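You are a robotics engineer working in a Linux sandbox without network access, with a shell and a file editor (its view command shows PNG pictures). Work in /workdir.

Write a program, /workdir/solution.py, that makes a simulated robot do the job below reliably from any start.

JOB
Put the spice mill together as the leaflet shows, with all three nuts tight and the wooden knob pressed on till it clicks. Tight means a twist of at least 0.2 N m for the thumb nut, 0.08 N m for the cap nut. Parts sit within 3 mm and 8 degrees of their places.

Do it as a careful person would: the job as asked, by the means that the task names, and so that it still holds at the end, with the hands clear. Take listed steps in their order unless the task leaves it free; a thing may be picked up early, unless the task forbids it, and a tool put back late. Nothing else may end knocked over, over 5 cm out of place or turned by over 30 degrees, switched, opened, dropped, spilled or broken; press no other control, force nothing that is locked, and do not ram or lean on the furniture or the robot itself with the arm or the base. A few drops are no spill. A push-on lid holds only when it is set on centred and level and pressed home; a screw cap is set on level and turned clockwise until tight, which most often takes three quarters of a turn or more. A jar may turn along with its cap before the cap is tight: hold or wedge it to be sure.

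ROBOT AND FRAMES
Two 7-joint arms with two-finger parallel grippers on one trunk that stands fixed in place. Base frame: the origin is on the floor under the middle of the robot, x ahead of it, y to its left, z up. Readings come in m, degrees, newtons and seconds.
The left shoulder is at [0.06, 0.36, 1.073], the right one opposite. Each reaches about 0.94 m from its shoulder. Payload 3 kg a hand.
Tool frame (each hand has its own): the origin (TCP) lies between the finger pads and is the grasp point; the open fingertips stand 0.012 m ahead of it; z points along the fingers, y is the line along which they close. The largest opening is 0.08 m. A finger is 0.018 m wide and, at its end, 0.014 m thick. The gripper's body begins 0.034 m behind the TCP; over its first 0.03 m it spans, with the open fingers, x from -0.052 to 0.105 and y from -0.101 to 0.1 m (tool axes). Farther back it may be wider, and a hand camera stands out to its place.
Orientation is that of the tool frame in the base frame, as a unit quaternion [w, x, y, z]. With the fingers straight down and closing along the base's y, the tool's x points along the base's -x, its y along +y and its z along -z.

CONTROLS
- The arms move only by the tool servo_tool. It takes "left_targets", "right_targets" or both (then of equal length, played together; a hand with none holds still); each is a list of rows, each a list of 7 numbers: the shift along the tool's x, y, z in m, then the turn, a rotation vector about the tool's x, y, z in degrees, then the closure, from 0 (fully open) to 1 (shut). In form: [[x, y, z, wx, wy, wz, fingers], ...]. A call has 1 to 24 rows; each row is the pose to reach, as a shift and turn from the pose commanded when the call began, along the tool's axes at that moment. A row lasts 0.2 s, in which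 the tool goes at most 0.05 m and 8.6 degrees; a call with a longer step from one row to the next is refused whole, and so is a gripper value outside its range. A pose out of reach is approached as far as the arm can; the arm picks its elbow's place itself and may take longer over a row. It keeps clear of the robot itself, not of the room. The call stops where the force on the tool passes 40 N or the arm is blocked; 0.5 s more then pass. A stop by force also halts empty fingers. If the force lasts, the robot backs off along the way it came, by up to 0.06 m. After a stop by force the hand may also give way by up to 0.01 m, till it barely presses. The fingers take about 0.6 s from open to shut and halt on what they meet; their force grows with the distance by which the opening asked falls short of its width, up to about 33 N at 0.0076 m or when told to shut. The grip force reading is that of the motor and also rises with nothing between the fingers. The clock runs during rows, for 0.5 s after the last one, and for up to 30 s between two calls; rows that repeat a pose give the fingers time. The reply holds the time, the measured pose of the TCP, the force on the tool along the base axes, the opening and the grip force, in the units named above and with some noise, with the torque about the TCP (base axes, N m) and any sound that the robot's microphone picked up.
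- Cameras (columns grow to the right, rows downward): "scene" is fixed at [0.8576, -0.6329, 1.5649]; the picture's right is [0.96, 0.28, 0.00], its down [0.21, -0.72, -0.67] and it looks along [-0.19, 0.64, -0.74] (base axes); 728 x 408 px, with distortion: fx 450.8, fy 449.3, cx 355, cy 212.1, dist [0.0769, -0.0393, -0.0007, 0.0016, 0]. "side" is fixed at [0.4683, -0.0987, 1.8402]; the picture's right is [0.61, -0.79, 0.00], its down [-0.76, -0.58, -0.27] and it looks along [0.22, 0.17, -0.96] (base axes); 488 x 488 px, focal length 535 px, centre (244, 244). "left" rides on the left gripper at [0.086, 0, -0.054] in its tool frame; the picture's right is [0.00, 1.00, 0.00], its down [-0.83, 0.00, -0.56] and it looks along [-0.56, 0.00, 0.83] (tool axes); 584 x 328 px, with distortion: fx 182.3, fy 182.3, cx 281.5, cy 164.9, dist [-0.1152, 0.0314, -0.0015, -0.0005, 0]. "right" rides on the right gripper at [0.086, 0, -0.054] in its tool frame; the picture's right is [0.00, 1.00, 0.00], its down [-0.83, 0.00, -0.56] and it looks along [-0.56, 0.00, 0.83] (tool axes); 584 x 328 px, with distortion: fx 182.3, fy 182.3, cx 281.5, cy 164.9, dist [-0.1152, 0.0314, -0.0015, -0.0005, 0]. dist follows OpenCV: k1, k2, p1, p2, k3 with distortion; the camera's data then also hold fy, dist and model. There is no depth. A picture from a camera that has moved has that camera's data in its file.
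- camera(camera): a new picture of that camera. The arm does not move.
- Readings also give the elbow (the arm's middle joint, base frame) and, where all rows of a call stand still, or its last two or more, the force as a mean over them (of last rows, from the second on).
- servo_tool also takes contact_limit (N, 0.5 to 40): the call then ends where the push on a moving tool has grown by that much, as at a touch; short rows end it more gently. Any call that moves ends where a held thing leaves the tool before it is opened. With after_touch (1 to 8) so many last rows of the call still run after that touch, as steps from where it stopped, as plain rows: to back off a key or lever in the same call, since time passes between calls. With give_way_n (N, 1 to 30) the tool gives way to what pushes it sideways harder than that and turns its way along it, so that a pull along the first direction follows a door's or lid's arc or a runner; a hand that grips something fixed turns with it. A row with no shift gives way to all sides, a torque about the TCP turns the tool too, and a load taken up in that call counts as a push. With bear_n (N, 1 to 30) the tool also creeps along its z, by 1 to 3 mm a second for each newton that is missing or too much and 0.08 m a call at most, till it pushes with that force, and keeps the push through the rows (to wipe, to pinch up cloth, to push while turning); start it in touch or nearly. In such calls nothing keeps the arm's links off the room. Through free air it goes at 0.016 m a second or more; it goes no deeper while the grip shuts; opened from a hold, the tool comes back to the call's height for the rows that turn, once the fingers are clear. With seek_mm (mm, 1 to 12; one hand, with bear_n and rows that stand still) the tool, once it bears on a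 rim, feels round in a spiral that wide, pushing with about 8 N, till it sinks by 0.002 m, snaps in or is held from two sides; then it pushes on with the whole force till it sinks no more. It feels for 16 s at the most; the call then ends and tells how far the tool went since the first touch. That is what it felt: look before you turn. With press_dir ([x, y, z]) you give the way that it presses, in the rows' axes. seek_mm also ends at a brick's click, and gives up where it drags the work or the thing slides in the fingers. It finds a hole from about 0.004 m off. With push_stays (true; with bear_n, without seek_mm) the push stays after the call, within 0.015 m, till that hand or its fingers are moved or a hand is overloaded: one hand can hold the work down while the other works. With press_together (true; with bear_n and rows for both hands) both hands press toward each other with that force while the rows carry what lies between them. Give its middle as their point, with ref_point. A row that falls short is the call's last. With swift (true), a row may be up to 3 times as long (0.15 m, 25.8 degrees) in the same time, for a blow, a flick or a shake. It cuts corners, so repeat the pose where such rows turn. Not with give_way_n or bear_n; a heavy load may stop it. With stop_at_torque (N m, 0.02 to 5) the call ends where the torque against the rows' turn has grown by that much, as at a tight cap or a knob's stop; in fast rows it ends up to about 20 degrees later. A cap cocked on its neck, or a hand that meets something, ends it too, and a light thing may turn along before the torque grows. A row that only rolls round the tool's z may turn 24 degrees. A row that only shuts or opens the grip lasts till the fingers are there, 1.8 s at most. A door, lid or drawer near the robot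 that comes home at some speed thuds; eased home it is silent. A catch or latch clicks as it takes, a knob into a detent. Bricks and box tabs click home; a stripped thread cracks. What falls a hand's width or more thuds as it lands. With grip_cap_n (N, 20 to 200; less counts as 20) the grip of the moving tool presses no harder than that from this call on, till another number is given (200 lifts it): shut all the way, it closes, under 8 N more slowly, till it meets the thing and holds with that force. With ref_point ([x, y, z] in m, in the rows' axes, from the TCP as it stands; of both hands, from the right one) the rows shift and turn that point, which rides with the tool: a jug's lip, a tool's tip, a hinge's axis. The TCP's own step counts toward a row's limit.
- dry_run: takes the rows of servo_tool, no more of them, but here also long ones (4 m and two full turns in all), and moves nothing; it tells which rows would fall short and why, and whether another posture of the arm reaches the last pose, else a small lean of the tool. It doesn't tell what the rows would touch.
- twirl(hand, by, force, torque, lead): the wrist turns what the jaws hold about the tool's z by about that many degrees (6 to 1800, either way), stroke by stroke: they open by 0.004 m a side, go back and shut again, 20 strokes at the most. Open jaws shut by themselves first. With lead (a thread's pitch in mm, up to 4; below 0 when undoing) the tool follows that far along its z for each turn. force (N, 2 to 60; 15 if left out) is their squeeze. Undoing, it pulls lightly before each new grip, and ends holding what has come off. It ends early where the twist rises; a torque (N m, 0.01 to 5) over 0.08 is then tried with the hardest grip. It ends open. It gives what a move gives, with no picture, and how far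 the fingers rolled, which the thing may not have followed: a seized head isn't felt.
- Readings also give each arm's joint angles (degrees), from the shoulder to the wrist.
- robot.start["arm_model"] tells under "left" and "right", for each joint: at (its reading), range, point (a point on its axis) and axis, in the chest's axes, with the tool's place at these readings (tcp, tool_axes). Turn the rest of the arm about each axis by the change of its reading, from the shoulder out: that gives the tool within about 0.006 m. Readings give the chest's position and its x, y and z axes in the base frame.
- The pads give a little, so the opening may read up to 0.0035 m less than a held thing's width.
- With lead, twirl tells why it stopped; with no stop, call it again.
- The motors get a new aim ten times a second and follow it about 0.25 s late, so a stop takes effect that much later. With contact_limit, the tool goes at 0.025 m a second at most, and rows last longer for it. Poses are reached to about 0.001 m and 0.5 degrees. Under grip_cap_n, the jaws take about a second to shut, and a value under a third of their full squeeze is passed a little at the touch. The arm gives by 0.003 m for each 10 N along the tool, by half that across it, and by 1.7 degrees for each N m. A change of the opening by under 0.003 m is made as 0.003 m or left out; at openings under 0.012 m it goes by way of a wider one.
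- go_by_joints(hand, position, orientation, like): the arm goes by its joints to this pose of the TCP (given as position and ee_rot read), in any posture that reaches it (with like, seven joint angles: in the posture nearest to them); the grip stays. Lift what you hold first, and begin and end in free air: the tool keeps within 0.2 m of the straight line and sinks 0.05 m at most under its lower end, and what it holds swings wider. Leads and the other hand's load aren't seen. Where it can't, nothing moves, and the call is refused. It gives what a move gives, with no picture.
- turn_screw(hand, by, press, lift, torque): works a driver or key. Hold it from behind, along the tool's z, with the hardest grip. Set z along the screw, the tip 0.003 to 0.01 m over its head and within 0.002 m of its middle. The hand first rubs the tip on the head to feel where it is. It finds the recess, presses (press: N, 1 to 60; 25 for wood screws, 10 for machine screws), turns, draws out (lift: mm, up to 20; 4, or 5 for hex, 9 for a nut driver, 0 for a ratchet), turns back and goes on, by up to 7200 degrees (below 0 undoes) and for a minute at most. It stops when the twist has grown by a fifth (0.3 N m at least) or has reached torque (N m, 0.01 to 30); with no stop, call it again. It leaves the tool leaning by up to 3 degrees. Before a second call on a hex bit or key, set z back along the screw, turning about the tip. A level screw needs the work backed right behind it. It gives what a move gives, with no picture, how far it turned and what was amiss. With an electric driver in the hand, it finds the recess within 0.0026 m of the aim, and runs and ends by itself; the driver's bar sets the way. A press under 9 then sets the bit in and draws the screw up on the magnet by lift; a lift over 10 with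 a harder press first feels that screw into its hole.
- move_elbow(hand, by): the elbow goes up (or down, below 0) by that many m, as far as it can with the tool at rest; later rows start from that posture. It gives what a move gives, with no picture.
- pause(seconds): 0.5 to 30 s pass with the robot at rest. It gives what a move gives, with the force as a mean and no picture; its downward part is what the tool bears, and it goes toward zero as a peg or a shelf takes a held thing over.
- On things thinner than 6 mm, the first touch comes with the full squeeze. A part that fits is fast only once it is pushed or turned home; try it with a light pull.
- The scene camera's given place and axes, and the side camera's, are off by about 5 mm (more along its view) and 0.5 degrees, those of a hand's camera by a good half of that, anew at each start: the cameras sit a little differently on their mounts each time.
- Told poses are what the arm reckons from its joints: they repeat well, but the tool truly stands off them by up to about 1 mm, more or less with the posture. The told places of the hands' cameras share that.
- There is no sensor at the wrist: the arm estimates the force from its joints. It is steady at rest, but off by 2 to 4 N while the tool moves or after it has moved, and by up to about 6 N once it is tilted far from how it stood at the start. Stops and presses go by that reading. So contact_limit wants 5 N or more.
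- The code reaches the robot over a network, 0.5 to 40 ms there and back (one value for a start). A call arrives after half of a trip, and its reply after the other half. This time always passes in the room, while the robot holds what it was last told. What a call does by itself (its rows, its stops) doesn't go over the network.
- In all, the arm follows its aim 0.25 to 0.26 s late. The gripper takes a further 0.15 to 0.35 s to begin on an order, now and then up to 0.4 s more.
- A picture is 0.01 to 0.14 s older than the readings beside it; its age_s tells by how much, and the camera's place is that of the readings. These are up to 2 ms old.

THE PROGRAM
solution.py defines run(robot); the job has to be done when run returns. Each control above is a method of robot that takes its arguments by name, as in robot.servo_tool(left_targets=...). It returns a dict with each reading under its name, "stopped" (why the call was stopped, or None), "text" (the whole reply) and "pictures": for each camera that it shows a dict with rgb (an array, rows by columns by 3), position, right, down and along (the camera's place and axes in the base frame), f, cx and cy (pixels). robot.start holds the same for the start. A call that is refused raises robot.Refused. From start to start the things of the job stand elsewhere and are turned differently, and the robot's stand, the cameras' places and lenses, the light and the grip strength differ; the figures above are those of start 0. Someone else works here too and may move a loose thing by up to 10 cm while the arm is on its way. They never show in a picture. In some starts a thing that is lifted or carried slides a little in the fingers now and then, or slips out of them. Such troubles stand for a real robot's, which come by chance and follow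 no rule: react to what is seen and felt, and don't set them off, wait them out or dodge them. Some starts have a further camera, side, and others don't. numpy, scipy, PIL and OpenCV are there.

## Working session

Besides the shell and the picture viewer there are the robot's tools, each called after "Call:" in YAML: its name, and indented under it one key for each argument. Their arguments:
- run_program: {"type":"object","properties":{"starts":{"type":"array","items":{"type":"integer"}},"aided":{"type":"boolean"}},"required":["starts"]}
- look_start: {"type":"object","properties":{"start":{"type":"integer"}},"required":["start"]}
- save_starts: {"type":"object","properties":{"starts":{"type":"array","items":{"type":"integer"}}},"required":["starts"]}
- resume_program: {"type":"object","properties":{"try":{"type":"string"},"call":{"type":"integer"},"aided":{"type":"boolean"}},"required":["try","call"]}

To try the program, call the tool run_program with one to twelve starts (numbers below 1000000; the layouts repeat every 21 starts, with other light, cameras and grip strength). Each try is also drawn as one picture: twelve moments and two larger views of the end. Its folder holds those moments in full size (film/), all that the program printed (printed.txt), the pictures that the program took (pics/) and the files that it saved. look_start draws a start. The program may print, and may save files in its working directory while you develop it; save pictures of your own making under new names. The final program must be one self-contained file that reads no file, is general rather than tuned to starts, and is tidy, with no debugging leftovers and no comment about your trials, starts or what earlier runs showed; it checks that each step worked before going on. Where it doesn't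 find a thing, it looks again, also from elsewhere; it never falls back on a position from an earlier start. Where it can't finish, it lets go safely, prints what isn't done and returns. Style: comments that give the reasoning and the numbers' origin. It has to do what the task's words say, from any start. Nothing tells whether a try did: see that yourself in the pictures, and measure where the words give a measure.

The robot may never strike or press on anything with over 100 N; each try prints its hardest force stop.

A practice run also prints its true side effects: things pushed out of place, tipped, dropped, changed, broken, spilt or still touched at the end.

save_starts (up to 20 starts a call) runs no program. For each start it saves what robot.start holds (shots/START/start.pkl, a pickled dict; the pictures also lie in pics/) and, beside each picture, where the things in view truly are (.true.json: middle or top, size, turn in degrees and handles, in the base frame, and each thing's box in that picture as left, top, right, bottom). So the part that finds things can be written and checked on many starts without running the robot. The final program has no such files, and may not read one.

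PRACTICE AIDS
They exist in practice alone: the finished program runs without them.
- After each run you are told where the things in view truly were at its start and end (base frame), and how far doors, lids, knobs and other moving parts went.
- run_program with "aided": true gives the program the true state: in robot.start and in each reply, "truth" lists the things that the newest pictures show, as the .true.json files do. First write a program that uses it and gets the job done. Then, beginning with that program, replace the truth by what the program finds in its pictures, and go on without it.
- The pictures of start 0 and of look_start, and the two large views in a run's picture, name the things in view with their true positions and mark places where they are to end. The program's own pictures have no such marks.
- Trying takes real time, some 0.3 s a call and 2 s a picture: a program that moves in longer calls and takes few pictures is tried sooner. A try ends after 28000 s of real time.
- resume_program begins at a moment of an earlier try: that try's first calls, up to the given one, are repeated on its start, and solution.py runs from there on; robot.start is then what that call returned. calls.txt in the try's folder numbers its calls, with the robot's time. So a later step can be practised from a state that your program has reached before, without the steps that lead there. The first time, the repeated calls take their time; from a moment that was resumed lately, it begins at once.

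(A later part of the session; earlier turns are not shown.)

```bash
cd /workdir && ls -la && wc -l src/*.py && cat mk.sh && cat src/a_geom.py src/b_models.py
```

```text
total 400
drwxr-xr-x 10 agent agent  4096 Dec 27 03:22 .
drwxr-xr-x 22 root  root   4096 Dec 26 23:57 ..
-rw-r--r--  1 agent agent  2263 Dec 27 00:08 ba.py
-rw-r--r--  1 agent agent  3434 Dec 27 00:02 base0.py
-rw-r--r--  1 agent agent   942 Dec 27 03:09 crop.py
-rw-r--r--  1 agent agent   970 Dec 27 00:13 d1.py
-rw-r--r--  1 agent agent  1396 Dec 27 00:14 d2.py
-rw-r--r--  1 agent agent  3037 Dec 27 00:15 d3.py
-rw-r--r--  1 agent agent  1492 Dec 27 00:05 dev.py
-rw-r--r--  1 agent agent  3092 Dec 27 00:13 dims.py
-rw-r--r--  1 agent agent  2022 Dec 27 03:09 dims2.py
-rw-r--r--  1 agent agent   385 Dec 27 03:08 ds.py
-rw-r--r--  1 agent agent  5942 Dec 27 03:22 dv.py
-rw-r--r--  1 agent agent   987 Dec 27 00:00 e1.py
-rw-r--r--  1 agent agent  1690 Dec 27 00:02 e2.py
-rw-r--r--  1 agent agent  1488 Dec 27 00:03 e3.py
-rw-r--r--  1 agent agent  1402 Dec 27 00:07 e4.py
-rw-r--r--  1 agent agent  1893 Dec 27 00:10 e5.py
-rw-r--r--  1 agent agent 12671 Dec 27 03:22 e_.py
-rw-r--r--  1 agent agent   353 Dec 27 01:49 ed.py
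-rw-r--r--  1 agent agent   131 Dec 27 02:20 emb.py
-rw-r--r--  1 agent agent 75613 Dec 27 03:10 lib.py
-rwxr-xr-x  1 agent agent    53 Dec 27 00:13 mk.sh
-rw-r--r--  1 agent agent   512 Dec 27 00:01 mont.py
-rw-r--r--  1 agent agent   612 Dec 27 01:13 ov.py
drwxr-xr-x  2 agent agent  4096 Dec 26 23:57 pics
-rw-r--r--  1 agent agent  1667 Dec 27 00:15 rect.py
drwxr-xr-x 49 agent agent  4096 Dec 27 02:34 runs
drwxr-xr-x 27 agent agent  4096 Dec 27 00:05 shots
-rw-r--r--  1 agent agent 74554 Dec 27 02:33 solution.py
drwxr-xr-x  2 agent agent  4096 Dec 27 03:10 src
drwxr-xr-x  2 agent agent  4096 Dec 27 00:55 src_v1
drwxr-xr-x  2 agent agent  4096 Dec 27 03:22 src_v2
drwxr-xr-x  3 agent agent  4096 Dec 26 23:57 start0
-rw-r--r--  1 agent agent   589 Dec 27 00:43 t1.py
-rw-r--r--  1 agent agent  1868 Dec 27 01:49 t2.py
-rw-r--r--  1 agent agent  1395 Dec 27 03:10 tf.py
drwxr-xr-x  2 agent agent  4096 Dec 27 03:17 tmp
-rw-r--r--  1 agent agent  1493 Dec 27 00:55 tplan.py
-rw-r--r--  1 agent agent   667 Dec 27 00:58 tplan2.py
-rw-r--r--  1 agent agent   385 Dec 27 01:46 tv.py
-rw-r--r--  1 agent agent  2216 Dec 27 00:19 x1.py
-rw-r--r--  1 agent agent   786 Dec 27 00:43 x10.py
-rw-r--r--  1 agent agent   609 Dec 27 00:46 x11.py
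-rw-r--r--  1 agent agent   569 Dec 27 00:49 x12.py
-rw-r--r--  1 agent agent   897 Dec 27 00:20 x2.py
-rw-r--r--  1 agent agent   740 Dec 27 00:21 x3.py
-rw-r--r--  1 agent agent  1199 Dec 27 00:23 x4.py
-rw-r--r--  1 agent agent  1368 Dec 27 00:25 x5.py
-rw-r--r--  1 agent agent  1013 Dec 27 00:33 x6.py
-rw-r--r--  1 agent agent  1460 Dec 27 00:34 x7.py
-rw-r--r--  1 agent agent   293 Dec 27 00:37 x8.py
-rw-r--r--  1 agent agent  2063 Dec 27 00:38 x9.py
-rw-r--r--  1 agent agent  5648 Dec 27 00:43 xb.py
-rw-r--r--  1 agent agent  5402 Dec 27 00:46 xc.py
-rw-r--r--  1 agent agent  3175 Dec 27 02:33 y1.py
-rw-r--r--  1 agent agent   801 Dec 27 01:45 y2.py
-rw-r--r--  1 agent agent  1884 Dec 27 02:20 y3.py
  224 src/a_geom.py
   42 src/b_models.py
  198 src/c_view.py
  133 src/d_arm.py
  205 src/e_plan.py
  106 src/f_find.py
   86 src/g_bench.py
  193 src/h_eyes.py
  403 src/i_job.py
 1590 total
#!/bin/bash
cd /workdir; cat src/[a-y]_*.py > lib.py
import itertools
from functools import cached_property

import cv2
import numpy as np
from scipy.ndimage import binary_fill_holes, map_coordinates, maximum_filter
from scipy.optimize import least_squares
from scipy.spatial import Delaunay, cKDTree
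from scipy.spatial.transform import Rotation

# Lengths are millimetres and angles degrees throughout; only class Arm speaks metres to the robot.
X, Y, Z = np.eye(3)


def turn(axis, degrees):
    return Rotation.from_rotvec(np.asarray(axis, float) * degrees, degrees=True).as_matrix()


def heading(degrees):
    return np.array([np.cos(np.radians(degrees)), np.sin(np.radians(degrees)), 0.0])


def bearing(vector):
    return float(np.degrees(np.arctan2(vector[1], vector[0])))


def wrap(degrees, period=360.0):
    return (degrees + period / 2) % period - period / 2


def flat(vector):
    return float(np.hypot(vector[0], vector[1]))


def unit(vectors):
    return vectors / (np.linalg.norm(vectors, axis=-1, keepdims=True) + 1e-12)


class Pose:
    """A rigid placement: rotation R and origin p."""

    def __init__(self, p=(0, 0, 0), R=np.eye(3)):
        self.p, self.R = np.array(p, float), np.array(R, float)

    @staticmethod
    def upright(p, yaw=0.0):
        return Pose(p, turn(Z, yaw))

    def __matmul__(self, other):
        return Pose(self.p + self.R @ other.p, self.R @ other.R)

    def __call__(self, points):
        return np.asarray(points, float) @ self.R.T + self.p

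    def inverse(self):
        return Pose(-self.R.T @ self.p, self.R.T)

    def shifted(self, by):
        return Pose(self.p + by, self.R)

    def turned(self, axis, degrees, about=None):
        about, R = self.p if about is None else about, turn(axis, degrees)
        return Pose(about + R @ (self.p - about), R @ self.R)

    def angle_to(self, other):
        return float(np.degrees(Rotation.from_matrix(self.R.T @ other.R).magnitude()))

    def toward(self, other, share):
        spin = Rotation.from_matrix(self.R.T @ other.R).as_rotvec() * share
        return Pose(self.p + (other.p - self.p) * share, self.R @ Rotation.from_rotvec(spin).as_matrix())

    @property
    def yaw(self):
        return bearing(self.R[:, 0])

    @property
    def lean(self):
        return float(np.degrees(np.arccos(np.clip(self.R[2, 2], -1, 1))))


class Round:
    """An upright cylinder or cone from z0 to z1, of diameter d0 below and d1 above."""

    def __init__(self, d0, z0, z1, d1=None, at=(0, 0), cut=False):
        self.r0, self.r1 = d0 / 2, (d0 if d1 is None else d1) / 2
        self.z0, self.z1, self.at, self.cut = z0, z1, np.array([*at, 0.0]), cut

    def depth(self, points):
        """How far points lie outside (below 0: inside), roughly."""
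        z = points[..., 2]
        radius = self.r0 + (self.r1 - self.r0) * np.clip((z - self.z0) / (self.z1 - self.z0), 0, 1)
        out = np.hypot(points[..., 0] - self.at[0], points[..., 1] - self.at[1]) - radius
        return np.maximum(out, np.maximum(self.z0 - z, z - self.z1))

    def creases(self, step):
        for radius, z in ((self.r0, self.z0), (self.r1, self.z1)):
            angle = np.linspace(0, 2 * np.pi, max(12, int(2 * np.pi * radius / step)), endpoint=False)
            out = np.c_[np.cos(angle), np.sin(angle), 0 * angle]
            yield self.at + out * radius + Z * z, np.cross(Z, out)

    def outlines(self, eye, step):
        """The two lines along which sight rays from eye graze the side."""
        eye = eye - self.at
        radius = self.r0 + (self.r1 - self.r0) * (eye[2] - self.z0) / (self.z1 - self.z0)
        if abs(radius) < flat(eye):
            for side in (-1, 1):
                out = heading(bearing(eye) + side * np.degrees(np.arccos(radius / flat(eye))))
                yield segment(self.at + out * self.r0 + Z * self.z0, self.at + out * self.r1 + Z * self.z1, step)


class Prism:
    """An upright prism over a convex polygon whose corners run anticlockwise."""

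    def __init__(self, corners, z0, z1, cut=False):
        self.corners, self.z0, self.z1, self.cut = np.array(corners, float), z0, z1, cut
        along = unit(np.roll(self.corners, -1, 0) - self.corners)
        self.normals = np.c_[along[:, 1], -along[:, 0]]
        self.offsets = (self.normals * self.corners).sum(1)

    def depth(self, points):
        out = np.maximum(self.z0 - points[..., 2], points[..., 2] - self.z1)
        for (nx, ny), offset in zip(self.normals, self.offsets):
            out = np.maximum(out, points[..., 0] * nx + points[..., 1] * ny - offset)
        return out

    def creases(self, step):
        for a, b in zip(self.corners, np.roll(self.corners, -1, 0)):
            yield segment([*a, self.z0], [*b, self.z0], step)
            yield segment([*a, self.z1], [*b, self.z1], step)
            yield segment([*a, self.z0], [*a, self.z1], step)

    def outlines(self, eye, step):
        return ()


def segment(a, b, step):
    a, b = np.array(a, float), np.array(b, float)
    count = max(2, int(np.linalg.norm(b - a) / step))
    return a + np.outer((np.arange(count) + 0.5) / count, b - a), np.tile(unit(b - a), (count, 1))


def box(x0, x1, y0, y1, z0, z1, cut=False):
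    return Prism([(x0, y0), (x1, y0), (x1, y1), (x0, y1)], z0, z1, cut)


def hexagon(across_flats, z0, z1, cut=False):
    """A hexagon with two flats facing along x, as on all keyed parts of the mill."""
    return Prism([heading(30 + 60 * k)[:2] * across_flats / np.sqrt(3) for k in range(6)], z0, z1, cut)


class Shape:
    """A solid made by adding and cutting pieces in turn, with the edges that a camera can see on it."""

    def __init__(self, *pieces, step=1.2):
        self.pieces, self.step = pieces, step
        points, tangents = (np.vstack(c) for c in zip(*(c for p in pieces for c in p.creases(step))))
        # The share of a small circle round an edge that lies in the solid tells a sharp crease from
        # a shallow one, and both from lines that are buried or in the air.
        a = unit(np.cross(tangents, [0.3, 0.2, 1.0]))
        angle = (np.arange(24)[:, None, None] + 0.37) * np.pi / 12
        ring = points + 0.3 * (a * np.cos(angle) + np.cross(tangents, a) * np.sin(angle))
        share = (self.depth(ring) < 0).mean(0)
        real = (share > 0.05) & (share < 0.95) & (abs(share - 0.5) > 0.03)
        self.points, self.tangents, self.sharp = points[real], tangents[real], abs(share[real] - 0.5) > 0.15
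        self.low, self.high = self.points.min(0), self.points.max(0)
        self.radius = float(np.hypot(*self.points[:, :2].T).max())
        # Points all over the surface, 4 mm apart, for the hand's clearance.
        grid = np.stack(np.meshgrid(*(np.arange(a - 1, b + 3, 4.0) for a, b in zip(self.low, self.high))), -1).reshape(-1, 3)
        grid = grid[abs(self.depth(grid)) <= 2]
        slope = unit(np.stack([self.depth(grid + 0.05 * e) - self.depth(grid - 0.05 * e) for e in (X, Y, Z)], 1))
        self.skin = np.vstack([grid - slope * self.depth(grid)[:, None], self.points[::2]])

    def depth(self, points):
        out = np.full(points.shape[:-1], 1e6)
        for piece in self.pieces:
            out = np.maximum(out, -piece.depth(points)) if piece.cut else np.minimum(out, piece.depth(points))
        return out

    @cached_property
    def corners(self):
        """For each added piece, points whose hull it is."""
        return [np.vstack([line for line, _ in piece.creases(self.step)]) for piece in self.pieces if not piece.cut]

    @property
    def middle(self):
        return self.skin.mean(0)

    def blocks(self, points, eye, margin=-0.12):
        """Whether the solid, grown by margin, stands between each of points and eye."""
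        rays = unit(eye - points) + 1e-9
        ends = (np.stack([self.low - 2 - margin, self.high + 2 + margin])[:, None] - points) / rays
        near = np.maximum(ends.min(0).max(1), 0.5)
        far = np.minimum(ends.max(0).min(1), np.linalg.norm(eye - points, axis=1))
        blocked, crossing = np.zeros(len(points), bool), far > near
        steps = near[crossing] + (far - near)[crossing] * np.linspace(0, 1, 48)[:, None] ** 1.7
        blocked[crossing] = (self.depth(points[crossing] + steps[..., None] * rays[crossing]) < margin).any(0)
        return blocked

    def edges(self, eye):
        """Points and tangents of the sharp creases and the outlines that are seen from eye."""
        behind = self.points + unit(self.points - eye) * np.array([0.5, 1.5])[:, None, None]
        wanted = self.sharp | (self.depth(behind) > 0).all(0)
        points, tangents = [self.points[wanted]], [self.tangents[wanted]]
        for piece in self.pieces:
            if not piece.cut:
                for line, along in piece.outlines(eye, self.step):
                    bare = abs(self.depth(line)) < 0.05
                    points.append(line[bare])
                    tangents.append(along[bare])
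        points, tangents = np.vstack(points), np.vstack(tangents)
        seen = ~self.blocks(points, eye)
        return points[seen], tangents[seen]


def rests(shape, period):
    """The ways in which shape can lie on a table, least tilted first, as poses with its middle over the origin."""
    found, points = [], shape.points - shape.middle
    for toward in range(0, min(period, 271), 90):
        turns = [turn(Y, tilt) @ turn(Z, -toward) for tilt in range(-12, 193)]
        height = np.array([-(points @ R[2]).min() for R in turns])
        # A rest is a least height of the middle that a tilt of 12 degrees either way doesn't undercut.
        found += [Pose(Z * height[i] - turns[i] @ shape.middle, turns[i]) for i in range(12, 193) if height[i] == height[i - 12:i + 13].min()]
    found.sort(key=lambda rest: rest.lean)
    return [rest for i, rest in enumerate(found) if all(rest.R[2] @ other.R[2] < 0.97 for other in found[:i])]


def lathe(*profile):
    """Pieces of a turned body from (diameter, height) pairs, bottom to top."""
    return [Round(d0, z0, z1, d1) for (d0, z0), (d1, z1) in zip(profile, profile[1:]) if z1 > z0]


def bore(diameter, z0, z1, top=None, at=(0, 0)):
    return Round(diameter, z0 - 0.01, z1 + 0.01, top, at, cut=True)


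TABLE = 740.0
STUDS = (-50.0, 50.0)
CASE = Shape(box(-74.5, 74.5, -64.5, 64.5, 0, 14), box(-63, 63, -52, 52, 14, 84),
             box(-27.9, 27.9, -52.01, 40, 14, 52.6, cut=True), Round(62, 84, 93), hexagon(46.1, 84, 93.01, cut=True),
             bore(34, 60, 84), Round(16, 60, 80), bore(10, 60, 80),
             *(Round(d, z0, z1, at=(x, 0)) for x in STUDS for d, z0, z1 in ((11.8, 84, 140), (5.6, 140, 160))), step=2)
HOLDER = Shape(box(-30, 30, -30, 30, 0, 26), bore(10, 7, 26), step=1.5)
SHAFT = Shape(Round(9.4, 0, 19), Round(16, 19, 23), hexagon(10, 23, 40.6), Round(9.4, 40.6, 110.5),
              hexagon(7.9, 110.5, 120.8), Round(5.6, 120.8, 130.5))
DRAWER = Shape(box(-26, 26, 0, 83, 0, 36), box(-22.7, 22.7, 3.5, 80.2, 1.5, 36.01, cut=True),
               box(-29.5, 29.5, -8.8, 0, 0, 43), box(-7.9, 7.9, -25.5, -16.2, 19, 24), step=2)
CONE = Shape(Round(29, 0, 24.4, 21.6), hexagon(10.6, -0.01, 24.41, cut=True), step=0.8)
RING = Shape(hexagon(44.6, 0, 21.3), bore(34.4, 0, 21.3, 33.3))
HOPPER = Shape(Round(59.6, 0, 12), Round(59.6, 12, 41.7, 82.3), bore(53.4, 12, 41.7, 76.1), bore(40.7, 0, 12), step=2)
BRIDGE = Shape(box(-62.8, 62.8, -13, 13, 0, 10), bore(17, 0, 10), *(bore(7.2, 0, 10, at=(x, 0)) for x in STUDS))
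BUSH = Shape(Round(15.5, 0, 10), Round(23.8, 10, 20), bore(10.1, 0, 20))
NUT = Shape(Round(15.5, 0, 5), Round(26.8, 5, 15), bore(6.4, 0, 15))
SPACER = Shape(Round(27.8, 0, 12), bore(10.4, 0, 12))
CRANK = Shape(Round(24.3, 0, 10), box(0, 85, -6.2, 6.2, 0, 8.3), Round(19.5, 0, 10, at=(85, 0)),
              Round(5.5, 10, 26, at=(85, 0)), hexagon(8.6, -0.01, 10.01, cut=True))
CAP = Shape(*lathe((26.2, 0), (26.2, 16), (21.6, 19.3), (10, 21)))
KNOB = Shape(*lathe((18.8, 0), (18.8, 17), (25.8, 21.5), (25.8, 30.5), (21, 32.5), (12, 34)))
LEAFLET, LEAFLET_LEAN = Shape(box(-210, 210, 0, 4, 0, 306), step=5), 30

FINGER = Shape(box(-9, 9, 0, 14.5, -9, 12), box(-10, 10, 2, 20, -22, -6), box(-11, 11, 6, 27, -36, -18), step=3)
PALM = Shape(box(-20, 20, -101, 101, -60, -34), step=8)
CAMERA = Pose([86, 0, -54], np.c_[[0, 1, 0], [-0.8271, 0, -0.5621], [-0.5621, 0, 0.8271]])


def hand_pieces(width):
    return [(PALM, Pose()), (FINGER, Pose(Y * width / 2)), (FINGER, Pose.upright(-Y * width / 2, 180))]
```

```bash
cd /workdir && cat src/c_view.py src/d_arm.py
```

```text
def grown(mask, pixels):
    return cv2.dilate(mask, cv2.getStructuringElement(cv2.MORPH_ELLIPSE, (2 * pixels + 1,) * 2))


class View:
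    """One picture with its camera. mount corrects the told place of the camera; tool and width say where the hand was."""

    def __init__(self, picture, mount=None, tool=None, width=0.0):
        self.rgb = np.asarray(picture["rgb"], np.float32)
        left, _, right = np.linalg.svd(np.c_[picture["right"], picture["down"], picture["along"]])
        self.told = Pose(np.asarray(picture["position"]) * 1000, left @ right)
        self.camera = self.told @ (mount or Pose())
        self.focal = np.array([picture["f"], picture.get("fy", picture["f"])], float)
        self.centre = np.array([picture["cx"], picture["cy"]], float)
        self.dist = np.array(picture.get("dist", np.zeros(5)), float)
        self.tool, self.width = tool, width
        self.smooth = cv2.GaussianBlur(self.rgb, (0, 0), 0.6)

    def project(self, points, camera=None):
        local = (camera or self.camera).inverse()(points)
        x, y = (local[..., i] / np.maximum(local[..., 2], 1.0) for i in (0, 1))
        k1, k2, p1, p2, k3 = self.dist
        r2 = np.minimum(x * x + y * y, 6.0)  # the lens polynomial holds only within the picture
        scale = 1 + r2 * (k1 + r2 * (k2 + r2 * k3))
        bent = np.stack([x * scale + 2 * p1 * x * y + p2 * (r2 + 2 * x * x),
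                         y * scale + 2 * p2 * x * y + p1 * (r2 + 2 * y * y)], -1)
        return bent * self.focal + self.centre

    def shows(self, points, hiding=(), border=4):
        """Which points lie in the picture, clear of the hand and of the (shape, pose) pairs in hiding."""
        pixel = self.project(points)
        ok = (pixel > border).all(-1) & (pixel < np.array(self.rgb.shape[1::-1]) - 1 - border).all(-1)
        if self.tool is not None:
            hiding = [*hiding, *((shape, self.tool @ pose) for shape, pose in hand_pieces(self.width))]
        for shape, pose in hiding:
            local = pose.inverse()
            ok[ok] = ~shape.blocks(local(points[ok]), local(self.camera.p), margin=1.0)
        return ok

    def worth(self, points):
        """Near and steep views tell most about things on the table; 1 is straight down from 300 mm."""
        rays = self.camera.p - points
        return (300 * rays[..., 2] / (rays ** 2).sum(-1)) ** 2

    def silhouette(self, shape, pose):
        mask = np.zeros(self.rgb.shape[:2], np.uint8)
        for corners in shape.corners:
            pixels = np.clip(self.project(pose(corners)), -3000, 3000)
            cv2.fillConvexPoly(mask, cv2.convexHull(np.rint(pixels * 8).astype(np.int32)), 1, shift=3)
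        return mask

    def uncovered(self, hiding):
        """1 where the picture shows neither the hand nor one of the (shape, pose) pairs in hiding."""
        hand = [(shape, self.tool @ pose) for shape, pose in hand_pieces(self.width)]
        return 1 - np.float32(grown(np.max([self.silhouette(*thing) for thing in (*hand, *hiding)], axis=0), 1))

    @cached_property
    def tones(self):
        """Each pixel's hue, saturation and brightness against the table, which is the brightest large surface."""
        least = self.smooth.min(2)
        low, high = np.percentile(least, (70, 95))
        white = np.median(self.smooth[(least >= low) & (least <= high)], axis=0)
        rgb = np.float32(self.smooth * white.mean() / white)
        hsv = cv2.cvtColor(rgb, cv2.COLOR_RGB2HSV)
        # Closing wipes out dark parts, up to 45 pixels wide, and keeps the arms' broad shadows.
        table = cv2.morphologyEx(cv2.medianBlur(np.uint8(np.clip(rgb.min(2), 0, 255)), 9), cv2.MORPH_CLOSE, np.ones((45, 45), np.uint8))
        return hsv[..., 0], hsv[..., 1], rgb.mean(2) / (cv2.blur(np.float32(table), (15, 15)) + 1)

    def colours(self, pixels):
        return np.stack([map_coordinates(self.smooth[..., c], [pixels[..., 1], pixels[..., 0]], order=1, mode="nearest")
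                         for c in range(3)], -1)


class Trace:
    """The edges of a shape as one view should show them, with the picture's contrast across each."""

    STEP = 0.5  # pixels between samples across an edge

    def __init__(self, view, shape, pose, span, hiding=()):
        points, tangents = shape.edges(pose.inverse()(view.camera.p))
        seen = view.shows(pose(points), hiding)
        points, tangents = points[seen], tangents[seen]
        pixels = view.project(pose(points))
        along = view.project(pose(points + tangents)) - pixels
        # An edge that points at the camera has no direction in the picture.
        broad = np.linalg.norm(along, axis=1) * np.linalg.norm(pose(points) - view.camera.p, axis=1) > 0.25 * view.focal[0]
        self.view, self.points, self.pixels, along = view, points[broad], pixels[broad], unit(along[broad])
        self.normals = np.c_[-along[:, 1], along[:, 0]]
        self.offsets = np.arange(-span, span + 0.01, self.STEP)
        across = np.arange(-span - 0.5, span + 0.51, self.STEP)[:, None] * self.normals[:, None]
        colour = sum(view.colours((self.pixels + side * along)[:, None] + across) for side in (-0.9, 0, 0.9)) / 3
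        # Contrast counts relative to brightness, so that edges in the shade weigh as much as lit ones.
        level = colour.mean((1, 2))[:, None] + 40
        self.contrast = np.linalg.norm(colour[:, 2:] - colour[:, :-2], axis=2) / level

    def shift(self, pose, camera=None):
        """How many pixels each edge moves across itself when the shape takes another pose."""
        return ((self.view.project(pose(self.points), camera) - self.pixels) * self.normals).sum(1)

    def support(self, shifts):
        """The summed edge evidence, at most 1 a point, for each row of shifts."""
        index = np.rint((shifts - self.offsets[0]) / self.STEP).astype(int)
        inside = (index >= 0) & (index < len(self.offsets))
        evidence = self.contrast / (self.contrast + 0.12)
        return (evidence[np.arange(len(self.points)), np.clip(index, 0, len(self.offsets) - 1)] * inside).sum(-1)

    def peaks(self, spread):
        """The offset of the likeliest real edge for each point, and a weight that is 0 where there is none."""
        c, rows = self.contrast, np.arange(len(self.points))
        is_peak = (c[:, 1:-1] >= c[:, :-2]) & (c[:, 1:-1] > c[:, 2:])
        merit = is_peak * c[:, 1:-1] * np.exp(-0.5 * (self.offsets[1:-1] / spread) ** 2)
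        best = merit.argmax(1) + 1
        before, top, after = c[rows, best - 1], c[rows, best], c[rows, best + 1]
        found = self.offsets[best] + self.STEP * 0.5 * (before - after) / np.minimum(before - 2 * top + after, -1e-9)
        weight = (merit.max(1) > 0) * np.clip((top - 0.03) / 0.15, 0, 1)
        return np.where(weight > 0, found, 0.0), weight


def displaced(pose, freedoms, amounts):
    """pose moved by amounts along freedoms: ("slide", direction, reach) or ("spin", axis, reach, centre)."""
    moved = pose
    for (kind, axis, _, *centre), amount in zip(freedoms, amounts):
        moved = moved.shifted(axis * amount) if kind == "slide" else moved.turned(axis, amount, *centre)
    return moved


def on_top(reach, yaw_reach=None):
    """The freedoms of a thing that stands upright."""
    return [("slide", X, reach), ("slide", Y, reach)] + ([] if yaw_reach is None else [("spin", Z, yaw_reach)])


def fit(views, shape, pose, freedoms, hiding=()):
    """Fit shape to the edges in views, starting from pose.

    Each freedom is first searched on a grid as far as its reach, then all are refined together.
    Returns the pose and the share of the expected edges that were found within a pixel of it.
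    """
    def linear(traces):
        return [np.stack([t.shift(displaced(pose, freedoms, 0.1 * e)) / 0.1 for e in np.eye(len(freedoms))], 1) for t in traces]

    def trace(span):
        return [t for t in (Trace(v, shape, pose, span, hiding) for v in views) if len(t.points) > 5]

    reach = np.array([f[2] for f in freedoms], float)
    traces = trace(3)
    if traces and reach.any():
        rates = np.max([np.percentile(abs(j), 90, axis=0) for j in linear(traces)], axis=0)
        traces = trace(min(30, int(np.linalg.norm(rates * reach)) + 2))
        # One grid step moves the edges by about a pixel.
        axes = [np.linspace(-r, r, 2 * min(int(np.ceil(r * rate)), 10) + 1) for r, rate in zip(reach, rates)]
        grid = np.array(list(itertools.product(*axes)))
        score = sum(np.concatenate([t.support(part @ j.T) for part in np.array_split(grid, len(grid) // 500 + 1)])
                    for t, j in zip(traces, linear(traces)))
        pose = displaced(pose, freedoms, grid[np.argmax(score)])
    quality = 0.0
    for spread in (1.5, 1.0, 0.8):
        traces = trace(3)
        if not traces:
            return pose, 0.0
        slopes = np.vstack(linear(traces))
        found, weight = (np.concatenate(c) for c in zip(*(t.peaks(spread) for t in traces)))
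        amounts = np.zeros(len(freedoms))
        for _ in range(6):
            w = weight / (1 + ((found - slopes @ amounts) / (0.5 * spread)) ** 2)
            amounts = np.linalg.solve((slopes.T * w) @ slopes + 0.05 * np.eye(len(freedoms)), (slopes.T * w) @ found)
        pose = displaced(pose, freedoms, amounts)
        quality = float(((abs(found - slopes @ amounts) < 1.0) * np.minimum(1, 3 * weight)).mean())
    return pose, quality


def fit_mount(views, mount, shape, pose, spreads):
    """Where a hand's camera truly sits, from views of one standing shape; edges are sought within each of spreads in turn.

    Returns the mount (the true camera in the told camera's axes), the shape's pose and the share of edges found.
    """
    for view in views:
        view.camera = view.told @ mount

    def moved(amounts):
        step = Pose(amounts[:3], Rotation.from_rotvec(amounts[3:6], degrees=True).as_matrix())
        return mount @ step, displaced(pose, on_top(0, 0), amounts[6:])

    for spread in spreads:
        traces = [Trace(view, shape, pose, int(2 * spread) + 2) for view in views]
        traces = [trace for trace in traces if len(trace.points) > 5]
        found, weight = (np.concatenate(c) for c in zip(*(t.peaks(spread) for t in traces)))

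        def misses(amounts):
            camera, place = moved(amounts)
            return weight * (np.concatenate([t.shift(place, t.view.told @ camera) for t in traces]) - found)

        best = least_squares(misses, np.zeros(9), loss="cauchy", f_scale=0.5 * spread)
        mount, pose = moved(best.x)
        for view in views:
            view.camera = view.told @ mount
    return mount, pose, float(((abs(best.fun) < 1) * np.minimum(1, 3 * weight)).mean())


def pointing(toward, tilt=0.0, roll=0.0):
    """The tool's axes with its camera side toward a bearing, and the fingers tilted from straight down that way."""
    return turn(Z, toward) @ turn(Y, -tilt) @ np.diag([1.0, -1.0, -1.0]) @ turn(X, roll)


def stretch(shoulder, pose):
    """How far the wrist must be from the shoulder: it lies 207 mm behind the TCP and 88 mm off the tool's axis."""
    arm = pose.p - pose.R[:, 2] * 207 - shoulder
    along = arm @ pose.R[:, 2]
    return float(np.hypot(along, np.sqrt(max(arm @ arm - along ** 2, 0)) - 88))


class Arm:
    """One arm. Every move is planned from the measured pose, so errors don't add up."""

    def __init__(self, robot, name):
        self.robot, self.name, self.side = robot, name, 1 if name == "left" else -1
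        self.shoulder = np.array([60.0, 360.0 * self.side, 1073.0])
        self.reply, self.mount = robot.start, Pose()
        self.model = robot.start["arm_model"][name]
        self.load, self.held = None, None  # the part in the fingers, and its pose in the tool's axes
        self.closure, self.heard = float(np.clip(1 - self.width / 80, 0, 1)), ""

    def read(self, key):
        return self.reply[f"{self.name}_{key}"]

    @property
    def pose(self):
        w, x, y, z = self.read("ee_rot")
        return Pose(np.array(self.read("position")) * 1000, Rotation.from_quat([x, y, z, w]).as_matrix())

    @property
    def width(self):
        return self.read("gripper_width") * 1000

    @property
    def empty(self):
        """Whether the jaws have shut on nothing; the thinnest hold, the hopper's wall, reads about 3 mm."""
        return self.width < 1.5

    def rows(self, poses):
        here, rows, last = self.pose.inverse(), [], np.zeros(3)
        for step in (here @ pose for pose in poses):
            # Past half a turn the rotation vector has to grow on, not flip over.
            spin = Rotation.from_matrix(step.R).as_rotvec(degrees=True)
            last = min(spin, spin - 360 * unit(spin), key=lambda option: np.linalg.norm(option - last))
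            rows.append([*map(float, step.p / 1000), *map(float, last), self.closure])
        return rows

    def servo(self, rows, **options):
        self.reply = self.robot.servo_tool(**{f"{self.name}_targets": rows}, **options)
        self.closure = rows[-1][6]
        self.heard += str(self.reply.get("heard", ""))
        return not self.reply["stopped"] and not any("out of reach" in key for key in self.reply)

    def play(self, poses, **options):
        """Follow poses; False if the arm was stopped or fell short."""
        return all(self.servo(self.rows(poses[i:i + 24]), **options) for i in range(0, len(poses), 24))

    def winding(self, pose):
        """The bearing of the tool's x, counted so that the wrist's dead zone is never crossed."""
        middle = bearing(pose.p - self.shoulder) + 132 * self.side
        return middle + wrap(bearing(pose.R[:, 1]) + 90 - middle)

    def between(self, a, b, step=35.0, swing=7.0):
        """Poses from a to b, the TCP in a straight line and the wrist turning the way that it can."""
        spin = self.winding(b) - self.winding(a)
        unspun = b.turned(Z, -spin)
        count = int(max(1, np.ceil(np.linalg.norm(b.p - a.p) / step), np.ceil(np.hypot(spin, a.angle_to(unspun)) / swing)))
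        return [a.toward(unspun, k / count).turned(Z, spin * k / count) for k in range(1, count + 1)]

    def drawn_in(self, a, b, step=25.0, swing=6.0):
        """The poses between a and b, drawn in toward the shoulder where a turning wrist would be out of reach."""
        limit = max(705, stretch(self.shoulder, a), stretch(self.shoulder, b)) + 1
        poses = []
        for pose in self.between(a, b, step, swing):
            while stretch(self.shoulder, pose) > limit:
                pose = pose.shifted(-2 * heading(bearing(pose.p - self.shoulder)))
            poses.append(pose)
        return poses

    def move(self, *goals, step=25.0, **options):
        """Go through goals; False if the arm was stopped or fell short."""
        return all(self.play(self.drawn_in(self.pose, goal, step), **options) for goal in goals)

    def settle(self, goal, within=0.6):
        """Go to goal, and take up what the servo leaves over."""
        for _ in range(3):
            if np.linalg.norm(self.pose.p - goal.p) < within and self.pose.angle_to(goal) < 0.3:
                break
            if not self.move(goal, step=5, contact_limit=10):
                break

    def can(self, *goals):
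        """Whether the joints allow the way through goals from the posture that the arm has now."""
        stations = [self.pose, *goals]
        poses = [pose for a, b in zip(stations, goals) for pose in self.drawn_in(a, b, step=150, swing=30)]
        reply = self.robot.dry_run(**{f"{self.name}_targets": self.rows(poses[:24])})
        return not any("fall short" in key for key in reply)

    def tool_at(self, joints):
        """The tool's pose at these joint angles."""
        chain, model = Pose(Z * self.shoulder[2]), self.model
        for angle, at, point, axis in zip(joints, model["at"], np.array(model["point"]) * 1000, model["axis"]):
            chain = chain @ Pose().turned(unit(np.array(axis)), angle - at, point)
        return chain @ Pose(np.array(model["tcp"]) * 1000, Rotation.from_matrix(np.transpose(model["tool_axes"])).as_matrix())

    def posture(self, tool):
        """Joint angles that reach tool with the elbow up and the forearm little rolled, or None if there are none."""
        def misses(joints):
            miss = tool.inverse() @ self.tool_at(joints)
            return [*miss.p, *(3 * Rotation.from_matrix(miss.R).as_rotvec(degrees=True)), joints[2] / 50, joints[4] / 100]

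        out = bearing(tool.p - self.shoulder)
        low, high = np.transpose(self.model["range"]) + [[4], [-4]]
        first = np.clip([-out * self.side, 45, 0, 85, 0, 30, (self.winding(tool) - out) * self.side - 180], low + 1, high - 1)
        best = least_squares(misses, first, bounds=(low, high), ftol=1e-3)
        return best.x if np.linalg.norm(best.fun[:6]) < 1 else None

    def unwind(self, goal):
        """Go to goal by the joints, into a plain posture."""
        joints, (x, y, z, w) = self.posture(goal), Rotation.from_matrix(goal.R).as_quat()
        self.reply = self.robot.go_by_joints(hand=self.name, position=(goal.p / 1000).tolist(), orientation=[float(c) for c in (w, x, y, z)],
                                             **({} if joints is None else {"like": joints.tolist()}))

    def fingers(self, width, **options):
        self.servo([[0.0] * 6 + [float(np.clip(1 - width / 80, 0, 1))]], **options)

    def look(self):
        picture = self.robot.camera(camera=self.name)["pictures"][self.name]
        return View(picture, self.mount, self.pose, self.width)
```

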